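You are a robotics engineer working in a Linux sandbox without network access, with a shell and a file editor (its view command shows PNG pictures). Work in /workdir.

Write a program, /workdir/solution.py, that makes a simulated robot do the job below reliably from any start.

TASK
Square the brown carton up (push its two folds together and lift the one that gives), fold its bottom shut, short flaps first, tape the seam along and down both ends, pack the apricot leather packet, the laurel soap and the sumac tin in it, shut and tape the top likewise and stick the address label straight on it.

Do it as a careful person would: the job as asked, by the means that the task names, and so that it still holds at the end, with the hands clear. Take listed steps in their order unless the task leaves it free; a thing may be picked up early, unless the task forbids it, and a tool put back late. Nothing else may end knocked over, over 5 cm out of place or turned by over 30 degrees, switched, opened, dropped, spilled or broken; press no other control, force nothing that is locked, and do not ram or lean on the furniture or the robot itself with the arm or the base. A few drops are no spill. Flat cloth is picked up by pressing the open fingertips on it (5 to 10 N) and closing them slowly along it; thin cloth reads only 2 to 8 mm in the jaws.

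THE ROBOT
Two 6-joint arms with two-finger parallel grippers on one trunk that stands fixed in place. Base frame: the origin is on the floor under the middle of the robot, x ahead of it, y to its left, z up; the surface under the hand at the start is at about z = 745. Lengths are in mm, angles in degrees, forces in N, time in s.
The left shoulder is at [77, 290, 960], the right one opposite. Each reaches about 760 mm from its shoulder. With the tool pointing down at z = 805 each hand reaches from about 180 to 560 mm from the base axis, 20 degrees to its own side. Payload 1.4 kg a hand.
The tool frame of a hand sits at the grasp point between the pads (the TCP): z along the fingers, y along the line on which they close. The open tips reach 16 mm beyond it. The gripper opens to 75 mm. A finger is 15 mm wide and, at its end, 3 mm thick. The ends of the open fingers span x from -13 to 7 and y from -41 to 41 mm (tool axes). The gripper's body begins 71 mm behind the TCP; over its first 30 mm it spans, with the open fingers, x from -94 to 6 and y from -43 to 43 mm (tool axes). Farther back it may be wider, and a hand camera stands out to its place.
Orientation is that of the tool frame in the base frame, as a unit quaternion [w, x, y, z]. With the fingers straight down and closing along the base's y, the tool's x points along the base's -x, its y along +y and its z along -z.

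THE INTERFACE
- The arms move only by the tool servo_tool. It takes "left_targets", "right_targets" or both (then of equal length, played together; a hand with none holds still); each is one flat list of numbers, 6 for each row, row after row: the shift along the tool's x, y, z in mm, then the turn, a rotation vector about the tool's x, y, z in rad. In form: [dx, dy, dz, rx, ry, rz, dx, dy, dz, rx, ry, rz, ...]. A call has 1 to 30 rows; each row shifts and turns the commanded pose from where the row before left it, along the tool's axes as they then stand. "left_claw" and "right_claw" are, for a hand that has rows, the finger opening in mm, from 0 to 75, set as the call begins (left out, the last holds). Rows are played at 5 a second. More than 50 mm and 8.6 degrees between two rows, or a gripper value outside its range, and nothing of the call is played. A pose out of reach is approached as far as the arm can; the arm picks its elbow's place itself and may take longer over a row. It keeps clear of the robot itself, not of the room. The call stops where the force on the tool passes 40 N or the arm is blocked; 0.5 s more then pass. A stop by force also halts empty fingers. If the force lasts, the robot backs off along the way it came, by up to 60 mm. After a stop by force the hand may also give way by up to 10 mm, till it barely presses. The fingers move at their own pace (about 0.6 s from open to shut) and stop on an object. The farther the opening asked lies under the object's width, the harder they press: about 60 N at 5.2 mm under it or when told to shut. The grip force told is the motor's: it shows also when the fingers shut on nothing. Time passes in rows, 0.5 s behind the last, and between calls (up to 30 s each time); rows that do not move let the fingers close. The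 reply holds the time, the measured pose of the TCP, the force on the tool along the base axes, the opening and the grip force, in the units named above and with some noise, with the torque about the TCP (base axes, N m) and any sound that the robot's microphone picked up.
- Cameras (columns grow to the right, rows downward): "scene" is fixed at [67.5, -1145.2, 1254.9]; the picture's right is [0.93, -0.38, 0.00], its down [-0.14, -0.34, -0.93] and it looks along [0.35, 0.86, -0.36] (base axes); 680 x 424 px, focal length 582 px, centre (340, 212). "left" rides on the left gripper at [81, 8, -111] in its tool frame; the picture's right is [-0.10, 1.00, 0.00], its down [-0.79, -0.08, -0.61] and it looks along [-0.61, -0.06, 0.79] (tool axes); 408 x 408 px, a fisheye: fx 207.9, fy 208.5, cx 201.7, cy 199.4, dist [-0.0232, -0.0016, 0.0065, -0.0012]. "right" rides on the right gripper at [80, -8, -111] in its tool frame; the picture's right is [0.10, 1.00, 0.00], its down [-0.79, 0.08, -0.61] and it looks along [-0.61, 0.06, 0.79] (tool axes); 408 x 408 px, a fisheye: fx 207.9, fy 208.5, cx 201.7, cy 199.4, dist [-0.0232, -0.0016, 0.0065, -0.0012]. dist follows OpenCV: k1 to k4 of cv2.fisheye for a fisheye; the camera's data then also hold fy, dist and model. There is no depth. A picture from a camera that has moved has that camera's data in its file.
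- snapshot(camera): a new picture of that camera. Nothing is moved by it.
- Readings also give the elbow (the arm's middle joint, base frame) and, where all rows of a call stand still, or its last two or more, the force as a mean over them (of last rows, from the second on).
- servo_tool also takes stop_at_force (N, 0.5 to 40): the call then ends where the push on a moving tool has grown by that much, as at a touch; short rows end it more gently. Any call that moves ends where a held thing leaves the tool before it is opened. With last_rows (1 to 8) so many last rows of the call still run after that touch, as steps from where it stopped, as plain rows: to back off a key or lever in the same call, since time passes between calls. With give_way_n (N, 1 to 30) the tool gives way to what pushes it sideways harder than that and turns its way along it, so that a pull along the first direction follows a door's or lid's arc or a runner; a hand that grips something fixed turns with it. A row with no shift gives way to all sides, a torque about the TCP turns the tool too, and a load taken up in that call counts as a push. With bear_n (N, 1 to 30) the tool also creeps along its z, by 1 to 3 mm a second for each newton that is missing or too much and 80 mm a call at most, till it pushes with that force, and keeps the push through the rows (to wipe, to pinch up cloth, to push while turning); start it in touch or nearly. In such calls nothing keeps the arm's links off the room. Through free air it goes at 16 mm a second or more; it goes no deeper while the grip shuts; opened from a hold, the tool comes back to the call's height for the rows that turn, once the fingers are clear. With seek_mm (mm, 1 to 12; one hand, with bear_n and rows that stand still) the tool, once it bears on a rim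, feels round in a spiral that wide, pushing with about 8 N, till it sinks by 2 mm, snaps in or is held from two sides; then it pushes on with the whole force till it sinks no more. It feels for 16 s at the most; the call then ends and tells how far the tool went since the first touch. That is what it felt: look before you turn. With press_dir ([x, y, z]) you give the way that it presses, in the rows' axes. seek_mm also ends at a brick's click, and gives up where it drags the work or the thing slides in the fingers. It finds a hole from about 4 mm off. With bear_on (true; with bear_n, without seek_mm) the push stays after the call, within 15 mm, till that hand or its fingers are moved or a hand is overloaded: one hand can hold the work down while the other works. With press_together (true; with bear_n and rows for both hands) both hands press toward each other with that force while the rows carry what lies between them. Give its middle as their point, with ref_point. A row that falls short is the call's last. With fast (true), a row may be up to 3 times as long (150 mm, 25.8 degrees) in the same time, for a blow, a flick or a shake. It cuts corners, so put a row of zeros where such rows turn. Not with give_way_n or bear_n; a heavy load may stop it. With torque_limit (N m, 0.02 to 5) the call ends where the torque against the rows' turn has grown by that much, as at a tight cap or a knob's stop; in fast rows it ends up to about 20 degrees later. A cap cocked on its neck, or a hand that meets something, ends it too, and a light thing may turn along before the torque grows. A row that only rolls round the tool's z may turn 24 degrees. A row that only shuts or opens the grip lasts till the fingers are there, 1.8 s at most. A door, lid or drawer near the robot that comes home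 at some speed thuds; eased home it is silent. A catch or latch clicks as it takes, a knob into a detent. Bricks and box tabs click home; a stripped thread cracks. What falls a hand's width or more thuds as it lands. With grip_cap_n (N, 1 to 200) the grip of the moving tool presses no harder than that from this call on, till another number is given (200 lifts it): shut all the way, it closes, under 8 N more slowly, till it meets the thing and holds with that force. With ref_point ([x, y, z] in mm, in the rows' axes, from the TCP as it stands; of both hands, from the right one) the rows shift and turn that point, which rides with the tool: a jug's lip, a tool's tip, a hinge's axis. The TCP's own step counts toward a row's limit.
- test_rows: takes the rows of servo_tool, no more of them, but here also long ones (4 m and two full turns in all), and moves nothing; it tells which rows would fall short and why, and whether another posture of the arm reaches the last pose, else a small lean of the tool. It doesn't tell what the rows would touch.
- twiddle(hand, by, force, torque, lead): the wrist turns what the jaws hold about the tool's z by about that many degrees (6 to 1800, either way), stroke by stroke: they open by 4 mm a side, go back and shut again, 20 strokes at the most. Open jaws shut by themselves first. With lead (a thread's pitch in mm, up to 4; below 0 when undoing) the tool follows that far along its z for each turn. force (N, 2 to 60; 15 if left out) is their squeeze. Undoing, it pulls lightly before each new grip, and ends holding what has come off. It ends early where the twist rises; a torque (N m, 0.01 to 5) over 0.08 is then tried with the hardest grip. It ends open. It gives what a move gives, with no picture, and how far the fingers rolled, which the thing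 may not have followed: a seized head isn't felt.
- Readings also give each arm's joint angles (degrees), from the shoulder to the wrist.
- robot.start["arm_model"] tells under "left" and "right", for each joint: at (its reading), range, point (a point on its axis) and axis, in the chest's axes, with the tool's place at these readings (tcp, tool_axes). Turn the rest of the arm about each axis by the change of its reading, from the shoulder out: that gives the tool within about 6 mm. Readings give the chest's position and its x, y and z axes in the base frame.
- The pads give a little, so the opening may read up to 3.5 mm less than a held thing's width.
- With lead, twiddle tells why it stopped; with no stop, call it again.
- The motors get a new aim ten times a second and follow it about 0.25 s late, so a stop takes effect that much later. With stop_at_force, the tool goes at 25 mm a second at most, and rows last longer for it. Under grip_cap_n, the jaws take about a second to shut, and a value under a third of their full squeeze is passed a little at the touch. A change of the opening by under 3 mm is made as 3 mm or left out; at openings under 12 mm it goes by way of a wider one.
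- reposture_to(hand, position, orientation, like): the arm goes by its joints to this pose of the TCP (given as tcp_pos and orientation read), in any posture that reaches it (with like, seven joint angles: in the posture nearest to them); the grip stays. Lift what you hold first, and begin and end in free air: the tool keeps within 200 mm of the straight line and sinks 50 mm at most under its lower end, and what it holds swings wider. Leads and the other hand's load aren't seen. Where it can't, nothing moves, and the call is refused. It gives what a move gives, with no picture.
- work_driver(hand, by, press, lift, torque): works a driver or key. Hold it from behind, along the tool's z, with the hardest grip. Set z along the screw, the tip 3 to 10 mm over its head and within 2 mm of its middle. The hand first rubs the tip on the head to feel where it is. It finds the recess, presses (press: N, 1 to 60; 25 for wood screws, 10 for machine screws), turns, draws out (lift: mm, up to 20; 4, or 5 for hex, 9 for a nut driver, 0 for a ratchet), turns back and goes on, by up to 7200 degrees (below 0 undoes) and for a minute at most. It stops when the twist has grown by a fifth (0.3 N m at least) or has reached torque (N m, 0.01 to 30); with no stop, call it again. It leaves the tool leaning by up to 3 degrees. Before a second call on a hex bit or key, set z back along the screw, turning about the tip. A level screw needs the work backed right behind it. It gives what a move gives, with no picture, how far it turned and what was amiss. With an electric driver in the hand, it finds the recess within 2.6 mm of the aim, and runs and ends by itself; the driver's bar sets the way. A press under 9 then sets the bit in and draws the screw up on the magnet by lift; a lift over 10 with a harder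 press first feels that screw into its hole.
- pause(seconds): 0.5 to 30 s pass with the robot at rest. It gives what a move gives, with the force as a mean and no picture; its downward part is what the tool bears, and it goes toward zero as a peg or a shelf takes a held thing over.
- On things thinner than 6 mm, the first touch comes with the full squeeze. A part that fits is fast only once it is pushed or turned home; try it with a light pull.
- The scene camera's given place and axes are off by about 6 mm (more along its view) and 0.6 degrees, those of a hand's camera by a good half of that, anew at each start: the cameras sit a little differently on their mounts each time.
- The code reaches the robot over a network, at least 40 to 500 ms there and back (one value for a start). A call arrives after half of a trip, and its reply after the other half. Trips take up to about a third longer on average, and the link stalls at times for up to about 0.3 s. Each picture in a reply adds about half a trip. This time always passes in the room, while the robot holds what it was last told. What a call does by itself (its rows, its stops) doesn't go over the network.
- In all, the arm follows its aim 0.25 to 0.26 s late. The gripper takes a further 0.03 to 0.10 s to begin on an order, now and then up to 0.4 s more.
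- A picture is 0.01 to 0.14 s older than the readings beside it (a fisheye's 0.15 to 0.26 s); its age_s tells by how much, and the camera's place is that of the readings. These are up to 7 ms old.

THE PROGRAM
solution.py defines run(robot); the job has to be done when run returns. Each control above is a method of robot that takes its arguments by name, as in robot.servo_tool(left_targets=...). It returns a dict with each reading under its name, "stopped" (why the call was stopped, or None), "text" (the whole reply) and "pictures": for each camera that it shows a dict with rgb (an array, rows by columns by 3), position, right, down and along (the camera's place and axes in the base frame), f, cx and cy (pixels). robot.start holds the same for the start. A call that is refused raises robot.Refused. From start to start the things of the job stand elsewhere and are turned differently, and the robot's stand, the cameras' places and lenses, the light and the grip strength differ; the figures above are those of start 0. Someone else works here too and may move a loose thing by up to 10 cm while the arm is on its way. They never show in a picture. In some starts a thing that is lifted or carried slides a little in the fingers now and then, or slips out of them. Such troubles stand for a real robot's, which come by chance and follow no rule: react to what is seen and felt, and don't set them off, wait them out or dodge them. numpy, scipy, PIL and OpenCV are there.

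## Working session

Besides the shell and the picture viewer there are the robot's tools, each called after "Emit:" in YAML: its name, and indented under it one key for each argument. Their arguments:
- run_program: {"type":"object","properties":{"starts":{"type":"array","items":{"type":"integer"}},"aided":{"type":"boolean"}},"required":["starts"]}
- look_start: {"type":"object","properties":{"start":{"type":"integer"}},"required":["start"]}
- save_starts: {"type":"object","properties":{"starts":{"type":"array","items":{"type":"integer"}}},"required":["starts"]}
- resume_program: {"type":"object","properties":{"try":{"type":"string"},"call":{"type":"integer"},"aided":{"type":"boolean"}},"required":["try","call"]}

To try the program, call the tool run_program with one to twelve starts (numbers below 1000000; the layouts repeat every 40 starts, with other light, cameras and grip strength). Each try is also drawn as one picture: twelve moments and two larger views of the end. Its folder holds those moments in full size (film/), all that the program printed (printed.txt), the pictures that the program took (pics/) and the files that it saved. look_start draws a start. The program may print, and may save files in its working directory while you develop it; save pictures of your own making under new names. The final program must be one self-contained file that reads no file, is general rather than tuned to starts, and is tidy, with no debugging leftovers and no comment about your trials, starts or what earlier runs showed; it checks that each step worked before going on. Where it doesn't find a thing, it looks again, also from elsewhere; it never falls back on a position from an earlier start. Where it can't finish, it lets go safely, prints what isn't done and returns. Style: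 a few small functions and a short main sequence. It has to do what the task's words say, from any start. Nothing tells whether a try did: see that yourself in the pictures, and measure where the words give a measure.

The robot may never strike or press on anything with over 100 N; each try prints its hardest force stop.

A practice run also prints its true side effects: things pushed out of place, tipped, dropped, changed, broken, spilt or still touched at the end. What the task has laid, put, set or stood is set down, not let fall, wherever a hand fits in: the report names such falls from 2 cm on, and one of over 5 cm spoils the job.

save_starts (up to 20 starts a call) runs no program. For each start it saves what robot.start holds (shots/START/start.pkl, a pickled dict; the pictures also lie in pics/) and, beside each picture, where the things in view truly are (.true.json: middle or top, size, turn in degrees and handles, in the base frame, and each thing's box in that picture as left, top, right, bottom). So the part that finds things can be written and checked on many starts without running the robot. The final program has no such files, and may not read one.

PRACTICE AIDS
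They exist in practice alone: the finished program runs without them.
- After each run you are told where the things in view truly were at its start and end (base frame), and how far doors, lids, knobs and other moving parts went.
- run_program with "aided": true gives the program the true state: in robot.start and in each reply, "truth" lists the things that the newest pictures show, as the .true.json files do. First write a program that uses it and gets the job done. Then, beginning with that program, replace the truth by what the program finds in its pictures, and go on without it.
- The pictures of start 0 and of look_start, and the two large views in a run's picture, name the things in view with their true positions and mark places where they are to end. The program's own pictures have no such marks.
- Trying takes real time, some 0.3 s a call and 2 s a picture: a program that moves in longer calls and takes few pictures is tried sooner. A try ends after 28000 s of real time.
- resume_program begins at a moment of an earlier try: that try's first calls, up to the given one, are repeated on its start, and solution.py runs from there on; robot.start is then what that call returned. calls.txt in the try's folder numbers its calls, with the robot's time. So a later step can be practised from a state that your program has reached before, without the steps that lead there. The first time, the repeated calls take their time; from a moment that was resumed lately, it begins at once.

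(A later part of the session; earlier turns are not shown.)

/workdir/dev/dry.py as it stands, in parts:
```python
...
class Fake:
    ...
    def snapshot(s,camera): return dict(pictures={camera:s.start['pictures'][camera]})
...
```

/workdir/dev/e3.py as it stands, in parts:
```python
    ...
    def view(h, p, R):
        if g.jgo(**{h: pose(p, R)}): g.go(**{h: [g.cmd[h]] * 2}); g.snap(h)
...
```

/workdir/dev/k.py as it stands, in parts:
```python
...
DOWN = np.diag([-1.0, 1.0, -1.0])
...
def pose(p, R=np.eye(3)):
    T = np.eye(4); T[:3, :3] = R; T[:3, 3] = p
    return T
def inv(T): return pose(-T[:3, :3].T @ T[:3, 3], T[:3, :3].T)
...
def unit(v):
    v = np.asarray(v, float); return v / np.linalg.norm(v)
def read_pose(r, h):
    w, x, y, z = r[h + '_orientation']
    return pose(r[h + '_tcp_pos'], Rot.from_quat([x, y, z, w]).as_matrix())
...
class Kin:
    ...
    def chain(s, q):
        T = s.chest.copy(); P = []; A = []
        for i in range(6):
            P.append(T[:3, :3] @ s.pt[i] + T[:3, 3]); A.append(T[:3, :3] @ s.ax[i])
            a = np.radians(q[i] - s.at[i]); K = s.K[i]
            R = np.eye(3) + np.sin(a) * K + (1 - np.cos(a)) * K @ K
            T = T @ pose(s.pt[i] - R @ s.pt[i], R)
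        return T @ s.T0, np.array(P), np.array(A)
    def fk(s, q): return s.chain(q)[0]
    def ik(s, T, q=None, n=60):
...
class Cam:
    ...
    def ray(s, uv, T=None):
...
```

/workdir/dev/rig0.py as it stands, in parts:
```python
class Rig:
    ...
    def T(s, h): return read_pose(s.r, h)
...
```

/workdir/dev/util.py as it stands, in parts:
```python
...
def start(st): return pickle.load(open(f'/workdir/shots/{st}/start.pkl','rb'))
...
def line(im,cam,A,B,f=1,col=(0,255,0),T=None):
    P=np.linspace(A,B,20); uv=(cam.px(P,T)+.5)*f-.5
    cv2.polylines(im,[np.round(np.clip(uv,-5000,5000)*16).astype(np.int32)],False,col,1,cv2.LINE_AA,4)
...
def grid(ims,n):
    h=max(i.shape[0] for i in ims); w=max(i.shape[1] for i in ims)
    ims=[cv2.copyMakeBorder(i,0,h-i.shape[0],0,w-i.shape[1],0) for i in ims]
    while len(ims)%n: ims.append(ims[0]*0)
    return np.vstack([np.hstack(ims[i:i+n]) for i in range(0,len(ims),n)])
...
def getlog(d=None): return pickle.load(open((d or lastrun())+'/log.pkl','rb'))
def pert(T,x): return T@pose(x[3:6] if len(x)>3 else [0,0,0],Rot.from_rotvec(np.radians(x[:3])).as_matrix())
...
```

Emit:
run_program:
  starts: [18]
  aided: true

```text
start 18: the program ran to its end; ended at 295 s after 246 calls; force stops 1, the hardest at 56 N; side effects: none; picture: runs/007_start18/film.png
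truly, at the start (base frame, mm): apricot leather packet middle [364.0, 280.0, 760.0], turned -90.0 degrees; brown carton inside top [400.0, 2.0, 823.0], turned -90.0 degrees; laurel soap middle [399.0, -300.0, 766.0], turned -88.0 degrees; sumac tin middle [499.0, -301.0, 763.0], turned -92.0 degrees; address label middle [502.0, 279.0, 825.0], turned -90.0 degrees; brown carton back bottom flap middle [356.0, -148.0, 756.0], turned to 0.0 degrees (shut 90.0, open 0.0); brown carton left bottom flap middle [360.0, 37.0, 753.0], turned to 0.0 degrees (shut 90.0, open 0.0); brown carton right bottom flap middle [360.0, -183.0, 749.0], turned to -0.0 degrees (shut 90.0, open 0.0); brown carton front bottom flap middle [356.0, 2.0, 747.0], turned to 0.0 degrees (shut 90.0, open 0.0); brown carton back wall middle [450.0, -148.0, 756.0], turned to 178.0 degrees (shut 90.0, open 0.0); brown carton left wall middle [450.0, 37.0, 753.0], turned to 2.0 degrees (shut 90.0, open 0.0); label tray middle [459.0, 279.0, 751.0], turned -90.0 degrees; brown carton left top flap middle [540.0, 37.0, 753.0], turned to 0.0 degrees (shut 90.0, open 0.0); brown carton back top flap middle [544.0, -148.0, 756.0], turned to 0.0 degrees (shut 90.0, open 0.0); brown carton right top flap middle [540.0, -183.0, 749.0], turned to -0.0 degrees (shut 90.0, open 0.0); label feeder middle [535.0, 279.0, 787.0], turned -90.0 degrees
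truly, at the end (base frame, mm): apricot leather packet middle [364.0, 280.0, 760.0], turned -90.0 degrees; brown carton inside top [400.0, 2.0, 823.0], turned -90.0 degrees; laurel soap middle [399.0, -300.0, 766.0], turned -88.0 degrees; sumac tin middle [499.0, -301.0, 763.0], turned -92.0 degrees; address label middle [502.0, 279.0, 825.0], turned -90.0 degrees; label tray middle [459.0, 279.0, 751.0], turned -90.0 degrees; label feeder middle [535.0, 279.0, 787.0], turned -90.0 degrees; red tape gun middle [458.0, -429.0, 779.0], turned -2.0 degrees; brown carton left bottom flap middle [360.0, 37.0, 753.0], turned to 0.0 degrees (shut 90.0, open 0.0); tape gun tray middle [461.0, -385.0, 751.0], turned -92.0 degrees; brown carton left wall middle [450.0, 37.0, 753.0], turned to 2.0 degrees (shut 90.0, open 0.0); balcony door left sash middle [589.0, 541.0, 1107.0], slid to 0.0 (shut 0.0, open 600.0); brown carton front bottom flap middle [356.0, 2.0, 747.0], turned to 0.0 degrees (shut 90.0, open 0.0); brown carton left top flap middle [540.0, 37.0, 753.0], turned to 0.0 degrees (shut 90.0, open 0.0)
truly, parts that move: brown carton back bottom flap turns from 90 (shut) to 0 (open) degrees: 0 at the start, 0 to 0 on the way, 0 at the end; brown carton left bottom flap turns from 90 (shut) to 0 (open) degrees: 0 at the start, 0 to 0 on the way, 0 at the end; brown carton right bottom flap turns from 90 (shut) to 0 (open) degrees: -0 at the start, -0 to -0 on the way, -0 at the end; brown carton front bottom flap turns from 90 (shut) to 0 (open) degrees: 0 at the start, 0 to 0 on the way, 0 at the end; brown carton back wall turns from 90 (shut) to 0 (open) degrees: 178 at the start, 178 to 178 on the way, 178 at the end; brown carton left wall turns from 90 (shut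) to 0 (open) degrees: 2 at the start, 2 to 2 on the way, 2 at the end; brown carton left top flap turns from 90 (shut) to 0 (open) degrees: 0 at the start, 0 to 0 on the way, 0 at the end; brown carton back top flap turns from 90 (shut) to 0 (open) degrees: 0 at the start, 0 to 0 on the way, 0 at the end
1 l cmd [200. 520. 980.] err [ 53.3 -66.4   5.2] [-2.6 -1.3  0.6] F [-0.1, -2.4, -4.5] g 75.0 stopped in row 16 (left hand): the force on the tool passed its limit at 56 N (the readings are from after the stop); the commanded pose is now the measured one 
149 l cmd [346.5 478.9 970.1] err [ -12.5 -101.8    1.7] [ -6.1   9.5 -13.1] F [3.5, 0.2, 0.9] g 75.0 stopped in row 4 (left hand): the arm was blocked (forearm on something outside); the commanded pose is now the measured one 
152 l cmd [493.7 462.9 977.7] err [-153.4  -82.5   -7.1] [-27.1  19.4  -0.6] F [0.4, -1.1, 0.7] g 75.0 stopped in row 3 (left hand): the arm was blocked; the commanded pose is now the measured one
```

```bash
cd /workdir/dev; cat > ba0.py <<'E'
from util import *
from scipy.optimize import least_squares
from scipy.sparse import lil_matrix
import sys
def views(run):
    L=getlog(run);V=[];prev={}
    for i,r in enumerate(L):
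        for h in ('left','right'):
            if h in r['pictures']:
                q=np.array(r[h+'_joint angles'])[Kin.J]
                V.append(dict(h=h,q=q,cam=Cam(r['pictures'][h]),G=read_pose(r,h),dq=q-prev.get(h,q),r=r));prev[h]=q
    return V
def masks(V):
    M={}
    for h in ('left','right'):
        a=np.array([cv2.cvtColor(v['cam'].rgb,cv2.COLOR_RGB2GRAY) for v in V if v['h']==h]).astype(np.float32)
        c=np.array([v['cam'].rgb for v in V if v['h']==h]).astype(np.float32)
        m=((np.percentile(c[...,0]-c[...,2],90,axis=0)>18)|(np.percentile(a,95,axis=0)>150)).astype(np.uint8)
        m=cv2.morphologyEx(m,cv2.MORPH_CLOSE,np.ones((5,5),np.uint8))
        M[h]=cv2.erode(m,np.ones((11,11),np.uint8))
    return M
if __name__=='__main__':
    V=views('/workdir/runs/007_start18');M=masks(V)
    sift=cv2.SIFT_create(contrastThreshold=.015,enable_precise_upscale=True)
    for v in V:
        g=cv2.cvtColor(v['cam'].rgb,cv2.COLOR_RGB2GRAY)
        k,d=sift.detectAndCompute(g,M[v['h']]);v['uv']=np.array([p.pt for p in k]);v['d']=np.sqrt(d/d.sum(1,keepdims=True));v['ray']=v['cam'].ray(v['uv']);v['sz']=np.array([p.size for p in k])
    print([len(v['uv']) for v in V])
    pairs=[]
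    for i,a in enumerate(V):
        for j,b in enumerate(V[:i]):
            S=a['d']@b['d'].T;k=S.argmax(1);s=np.sort(S,1)[:,-2:];dd=np.sqrt(np.maximum(2-2*s,0))
            ok=(dd[:,1]<.75*dd[:,0])&(S.argmax(0)[k]==np.arange(len(k)))
            t=unit(b['cam'].T[:3,3]-a['cam'].T[:3,3])
            e=np.abs(np.einsum('ij,ij->i',np.cross(t,a['ray']),b['ray'][k]))
            ok&=(e<.15)&(a['sz']<8)
            pairs+=[(i,j,*a['uv'][m],*b['uv'][k[m]],m,k[m]) for m in np.where(ok)[0]]
    pairs=np.array(pairs);print(len(pairs))
    pickle.dump((V,pairs,M),open('../v/ba18.pkl','wb'))
    cv2.imwrite('../v/a.png',np.hstack([M['left'],M['right']])*255)
E
time python3 ba0.py
cat > ba1.py <<'E'
from ba0 import *
V,pairs,M=pickle.load(open('../v/ba18.pkl','rb'))
K={h:Kin(start(18),h) for h in ('left','right')}
I=pairs[:,0].astype(int);J=pairs[:,1].astype(int)
ra=np.zeros((len(I),3));rb=ra.copy()
for i,v in enumerate(V):
    ra[I==i]=v['cam'].ray(pairs[I==i,2:4],np.eye(4));rb[J==i]=v['cam'].ray(pairs[J==i,4:6],np.eye(4))
def gtorque(K,q):
    F,Pj,A=K.chain(q)
    ms=[(1.5,(Pj[1]+Pj[2])/2,1),(1.0,(Pj[2]+Pj[3])/2,2),(.45,Pj[4],3),(.4,Pj[5],4),(.6,F[:3,3]+F[:3,:3]@[-44,0,-100],5)]
    return np.array([sum(np.cross((p-Pj[j])/1000,[0,0,-9.81*m])@A[j] for m,p,l in ms if l>=j) for j in range(6)])
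for v in V:
    v['tq']=gtorque(K[v['h']],v['q']);v['rel']=inv(K[v['h']].fk(v['q']))@v['cam'].T
def epi(Ts,ok):
    a=np.einsum('nij,nj->ni',Ts[I[ok],:3,:3],ra[ok]);b=np.einsum('nij,nj->ni',Ts[J[ok],:3,:3],rb[ok])
    t=Ts[J[ok],:3,3]-Ts[I[ok],:3,3];na=np.cross(t,a);nb=np.cross(t,b)
    return 208*(na*b).sum(1)/np.sqrt((na**2).sum(1)+(nb**2).sum(1))
NP=30
def model(x):
    out=[]
    for v in V:
        p=x[:NP] if v['h']=='left' else x[NP:]
        dq=p[:6]+p[12:18]*v['tq']+p[18:24]*np.sign(v['dq'])*np.r_[1,0,0,0,np.exp(-abs(v['tq'][4])/.1),1]+p[24:30]*np.tanh(v['tq']/.1)*[0,0,0,1,1,1]
        out.append(pert(K[v['h']].fk(v['q']+dq)@v['rel'],p[6:12]))
    return np.array(out)
if __name__=='__main__':
  x=np.zeros(2*NP);ok=np.ones(len(I),bool)
  for name,pri,fs in (('off',[1e-4]*18,(8,3,1)),('flex',[1]*6+[1e-4]*12,(1,.5)),('flex+play',[1]*18,(.5,))):
    pri=np.tile(np.r_[[3]*6,[.4]*3,[3]*3,pri],2)
    for f in fs:
        x=least_squares(lambda x:np.r_[epi(model(x),ok),x/pri*.5],x,loss='cauchy',f_scale=f,x_scale=np.maximum(pri,.1),max_nfev=12).x
    e=epi(model(x),ok);print(name,np.median(abs(e)),(abs(e)<1.5).mean())
    print(np.array2string(x.reshape(2,5,6),precision=2))
  pickle.dump(x,open('../v/x18.pkl','wb'))
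E
time python3 ba1.py
```

```text
[672, 757, 722, 736, 831, 971, 895, 685, 660, 886, 1040, 972, 981, 831, 848, 888, 627, 715, 835, 661, 959, 877, 820, 814, 850, 796, 1104, 783, 1088, 886, 875, 904, 882, 936, 768, 674, 684, 897, 1254, 786, 790, 1152, 906, 1011, 1039, 694, 921, 1037, 1022, 996, 834, 1119, 1131, 1063, 1138, 914, 1052, 925, 990, 1011, 802, 817, 959, 728, 992, 785, 770, 876, 877, 743, 927, 949, 855, 981, 882, 829, 981, 979, 1012, 1070]
78534
off 0.3672840219280668 0.8123869916214633
[[[  0.69  -0.23  -0.06   0.74   0.47   6.32]
  [ -0.17  -0.16   0.28   5.02  -0.   -12.61]
  [  0.     0.06   0.11   0.23   0.    -0.  ]
  [ -0.11   0.    -0.     0.    -0.    -0.  ]
  [  0.    -0.    -0.     0.13   0.21  -0.  ]]

 [[ -0.16  -0.02  -0.07   1.94   2.07 -14.05]
  [ -0.33 -10.39  13.91  34.3    5.14   4.95]
  [  0.     0.05   0.16   0.    -0.     0.  ]
  [ -0.12   0.     0.    -0.    -0.    -0.  ]
  [  0.     0.    -0.     0.     0.2    0.  ]]]
flex 0.34673515818238 0.8127307917589833
[[[  0.61  -0.08  -0.14   0.61   0.46   5.93]
  [ -0.15   0.08  -0.02   4.09  -0.21 -11.87]
  [  0.     0.06   0.13   0.24   0.47  -0.09]
  [ -0.11   0.     0.    -0.    -0.    -0.  ]
  [ -0.    -0.     0.     0.13   0.12  -0.  ]]

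 [[ -0.09  -0.11   0.51   1.84   2.09  -3.04]
  [ -0.23  -3.63   5.27  11.24   0.11   4.19]
  [  0.     0.06   0.03   0.4    0.27   0.37]
  [ -0.11   0.     0.     0.    -0.    -0.  ]
  [  0.    -0.     0.     0.     0.21   0.  ]]]
flex+play 0.3327345762432279 0.8135584587567168
[[[  0.6   -0.03  -0.16   0.59   0.46   5.86]
  [ -0.14   0.12  -0.07   3.89  -0.26 -11.6 ]
  [  0.     0.06   0.14   0.26   0.54  -0.04]
  [ -0.12  -0.     0.    -0.    -0.06  -0.05]
  [  0.    -0.    -0.     0.11   0.11  -0.54]]

 [[ -0.11  -0.04   0.71   1.59   2.08   2.54]
  [ -0.22  -0.19   0.85  -0.79  -0.68   3.65]
  [ -0.     0.05  -0.     0.4    0.32   0.02]
  [ -0.12  -0.    -0.    -0.    -0.04  -0.04]
  [ -0.     0.     0.     0.22   0.21   3.67]]]
real	0m14.477s
user	0m26.052s
sys	0m0.558s

real	1m45.303s
user	1m48.371s
sys	0m11.376s
```

```bash
cd /workdir/dev; cat > ba2.py <<'E'
from ba1 import *
import ba1
x0=pickle.load(open('../v/x18.pkl','rb'))
e=epi(model(x0),np.ones(len(I),bool));rng=np.random.default_rng(0)
# balanced subsample
good=np.where(abs(e)<2)[0];rng.shuffle(good);cnt={};sel=[]
for g in good:
    k=(I[g],J[g]);cnt[k]=cnt.get(k,0)+1
    if cnt[k]<=6: sel.append(g)
sel=np.array(sel);print(len(sel))
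def fkv(K,Q):
    T=np.tile(K.chest,(len(Q),1,1))
    for i in range(6):
        R=Rot.from_rotvec(np.radians(Q[:,i]-K.at[i])[:,None]*K.ax[i]).as_matrix();S=np.tile(np.eye(4),(len(Q),1,1));S[:,:3,:3]=R;S[:,:3,3]=K.pt[i]-R@K.pt[i];T=T@S
    return T@K.T0
H=np.array([v['h']=='right' for v in V]);Q=np.array([v['q'] for v in V]);TQ=np.array([v['tq'] for v in V]);DQ=np.sign([v['dq'] for v in V]);REL=np.array([v['rel'] for v in V])
PL=np.where(abs(TQ)>.08,np.sign(TQ),-DQ)
camL,camR=V[-1]['cam'],V[0]['cam']
def res(x,pri):
    Ts=np.zeros((len(V),4,4));A=np.zeros((len(sel),3));B=A.copy()
    for k,(h,cam) in enumerate((('left',camL),('right',camR))):
        p=x[k*22:k*22+22];m=H==k
        dq=p[:6]+x[44:50]*TQ[m]+x[50:56]*PL[m]
        Ts[m]=pose(p[19:22])@fkv(K[h],Q[m]+dq)@REL[m]@pert(np.eye(4),p[6:12])
        for O,idx,c in ((A,I,2),(B,J,4)):
            mm=H[idx[sel]]==k;uv=pairs[sel[mm],c:c+2]
            O[mm]=cam.ray((uv-cam.c-p[13:15])*(1+p[12]/100)+cam.c,np.eye(4))
    a=np.einsum('nij,nj->ni',Ts[I[sel],:3,:3],A);b=np.einsum('nij,nj->ni',Ts[J[sel],:3,:3],B)
    t=Ts[J[sel],:3,3]-Ts[I[sel],:3,3];na=np.cross(t,a);nb=np.cross(t,b)
    return np.r_[208*(na*b).sum(1)/np.sqrt((na**2).sum(1)+(nb**2).sum(1)),x/pri]
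x=np.zeros(56);x[:6]=x0[:6];x[22:28]=x0[30:36]
def rho(z):
    n=len(sel);r=np.empty((3,len(z)));r[0]=z;r[1]=1;r[2]=0;c=.25
    t=1+z[:n]/c;r[0,:n]=c*np.log(t);r[1,:n]=1/t;r[2,:n]=0;return r
for lens in (1e-4,1):
    pri=np.r_[np.tile(np.r_[[3]*6,[.35]*3,3,3,6,[lens]*3,[1e-4]*4,[1e-4]*3],2),[1]*6,[.3]*6]
    r=least_squares(res,x,loss=rho,x_scale=np.maximum(pri,.1),args=(pri,),max_nfev=40);x=r.x
    print(np.median(abs(r.fun)),r.cost);print(np.array2string(x[:44].reshape(2,22)[:,:15],precision=2),'\n',np.array2string(x[44:].reshape(2,6),precision=3))
print(TQ.mean(0),TQ.std(0))
E
time python3 ba2.py
```

```text
16394
0.2866428056068156 1129.076684204807
[[  0.61  -0.01   0.04   0.72   0.46   5.77  -0.14   0.17  -0.11   3.61  -0.21 -11.58   0.    -0.    -0.  ]
 [ -0.13  -0.1    0.38   1.72   2.08   3.22  -0.19   0.23   0.31  -2.4   -0.31   3.59  -0.    -0.     0.  ]] 
 [[-0.     0.058  0.063  0.359  0.657  0.002]
 [ 0.124 -0.001  0.004  0.091  0.076  0.052]]
0.28229926089380997 1120.1148662691317
[[  0.59   0.02   0.02   0.76   0.46   5.74  -0.13   0.11  -0.15   3.49  -0.01 -11.8   -0.05  -0.29   0.07]
 [ -0.11  -0.05   0.38   1.69   2.09   3.25  -0.37   0.17   0.28  -2.51  -0.24   2.61  -0.18  -0.28   0.68]] 
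 [[-0.     0.058  0.058  0.381  0.689  0.   ]
 [ 0.124 -0.     0.004  0.086  0.076  0.051]]
[ 0.   6.9  5.2  0.5  0.  -0. ] [0.  2.6 0.4 0.4 0.2 0. ]
real	0m20.713s
user	0m26.281s
sys	0m0.160s
```

```bash
cd /workdir/dev; cat > t1.py <<'E'
from ba0 import *
V,pairs,M=pickle.load(open('../v/ba18.pkl','rb'))
X={'left':[-0.14,0.17,-0.11,3.61,-0.21,-11.58],'right':[-0.19,0.23,0.31,-2.4,-0.31,3.59]}
ims=[]
for h in X:
    W=[v for v in V if v['h']==h];c=np.array([v['cam'].rgb for v in W]).astype(np.float32)
    im=np.percentile(c,75,axis=0);im=np.clip(im*1.6,0,255).astype(np.uint8)
    cam=W[0]['cam'];rel=inv(W[0]['G'])@cam.T;print(rel[:3,3])
    im=cv2.resize(im[:,:,::-1],None,fx=4,fy=4,interpolation=cv2.INTER_CUBIC)
    for T,col in ((rel,(0,0,255)),(pert(rel,X[h]),(0,255,0))):
        for y in (-37.5,37.5):
            line(im,cam,[7,y,16],[-13,y,16],4,col,T);line(im,cam,[7,y,16],[7,y,-71],4,col,T)
    ims.append(im[600:1200,250:1350])
cv2.imwrite('../v/a.png',grid(ims,1))
E
python3 t1.py
```

```text
[  77.8    7.4 -108.7]
[  80.1   -6.8 -110.8]
```

View /workdir/v/a.png

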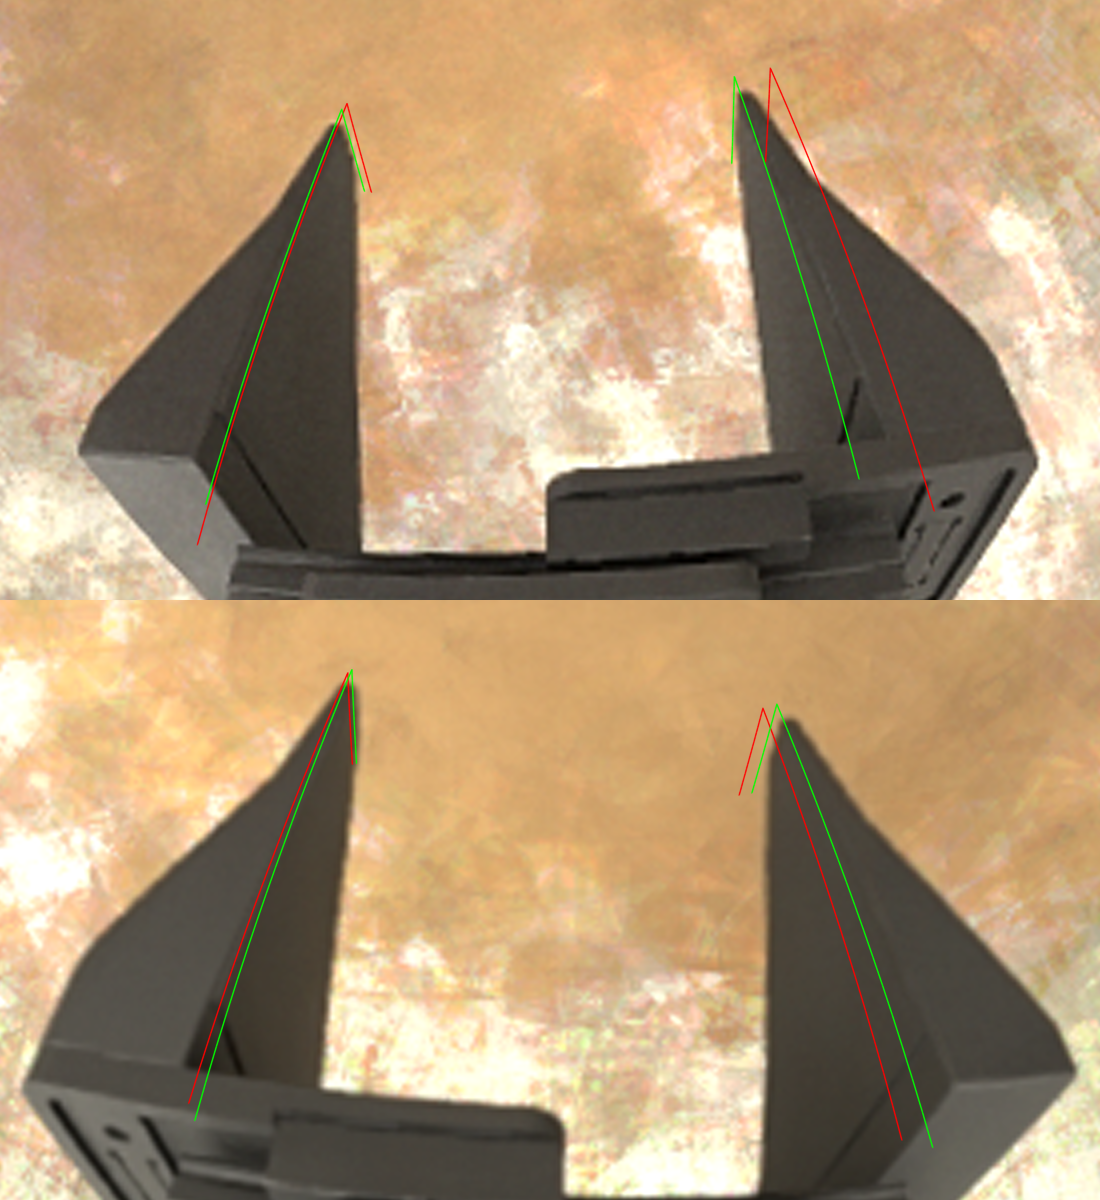

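```bash
cd /workdir/dev; cat > t2.py <<'E'
from util import *
L=getlog('/workdir/runs/007_start18')
for h in ('right','left'):
    K=Kin(start(18),h);prev=None;E=[];D=[];E2=[]
    for i,r in enumerate(L):
        if h in r['pictures']:
            q=np.array(r[h+'_joint angles'])[Kin.J];qc=K.ik(r['cmd'][h],q)[0];qm=K.ik(read_pose(r,h),q)[0]
            q1=K.ik(read_pose(L[i-2],h),q)[0]
            if prev is not None: E.append(qm-qc);D.append(qc-prev);E2.append(q1-qc)
            prev=qc
    E=np.array(E);D=np.array(D);E2=np.array(E2)
    for j in range(6):
        m=abs(D[:,j])>3;A=np.c_[np.sign(D[m,j]),np.ones(m.sum())];c=np.linalg.lstsq(A,E[m,j],rcond=None)[0];c2=np.linalg.lstsq(A,E2[m,j],rcond=None)[0]
        print(h,j+1,'dir %.2f bias %.2f resid %.2f total %.2f | at end of move: dir %.2f  change %.2f'%(*c,(A@c-E[m,j]).std(),E[m,j].std(),c2[0],(E2-E)[m,j].std()))
E
python3 t2.py
python3 - <<'E'
import json
for st in range(40):
    T={}
    for c in ('scene','left','right'):
        for t in json.load(open(f'/workdir/shots/{st}/pics/000_{c}.true.json'))['things']: T[t['name']]=t
    o=[(n,t['centre']) for n,t in T.items() if not any(k in n for k in ('carton','soap','tin','packet','label','tape'))]
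    if o: print(st,o)
E
```

```text
right 1 dir -0.14 bias 0.08 resid 0.25 total 0.28 | at end of move: dir -0.17  change 0.09
right 2 dir -0.38 bias -0.19 resid 0.33 total 0.50 | at end of move: dir -0.38  change 0.09
right 3 dir -0.32 bias 0.41 resid 0.48 total 0.58 | at end of move: dir -0.34  change 0.10
right 4 dir -0.27 bias -0.33 resid 0.35 total 0.45 | at end of move: dir -0.29  change 0.11
right 5 dir -0.29 bias 0.14 resid 0.16 total 0.33 | at end of move: dir -0.29  change 0.14
right 6 dir -0.24 bias 0.09 resid 0.31 total 0.39 | at end of move: dir -0.25  change 0.11
left 1 dir -0.11 bias -0.48 resid 0.35 total 0.36 | at end of move: dir -0.09  change 0.05
left 2 dir -0.33 bias 0.21 resid 0.56 total 0.64 | at end of move: dir -0.32  change 0.07
left 3 dir -0.26 bias 0.65 resid 0.82 total 0.86 | at end of move: dir -0.26  change 0.11
left 4 dir -0.19 bias -0.77 resid 0.85 total 0.87 | at end of move: dir -0.18  change 0.11
left 5 dir -0.26 bias 0.56 resid 0.33 total 0.42 | at end of move: dir -0.23  change 0.09
left 6 dir -0.15 bias -0.42 resid 0.57 total 0.59 | at end of move: dir -0.13  change 0.10
5 [('balcony door left sash', [589.0, 541.0, 1107.0])]
16 [('balcony door left sash', [589.0, 541.0, 1107.0])]
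24 [('balcony door left sash', [589.0, 541.0, 1107.0])]
39 [('balcony door left sash', [589.0, 541.0, 1107.0])]
```

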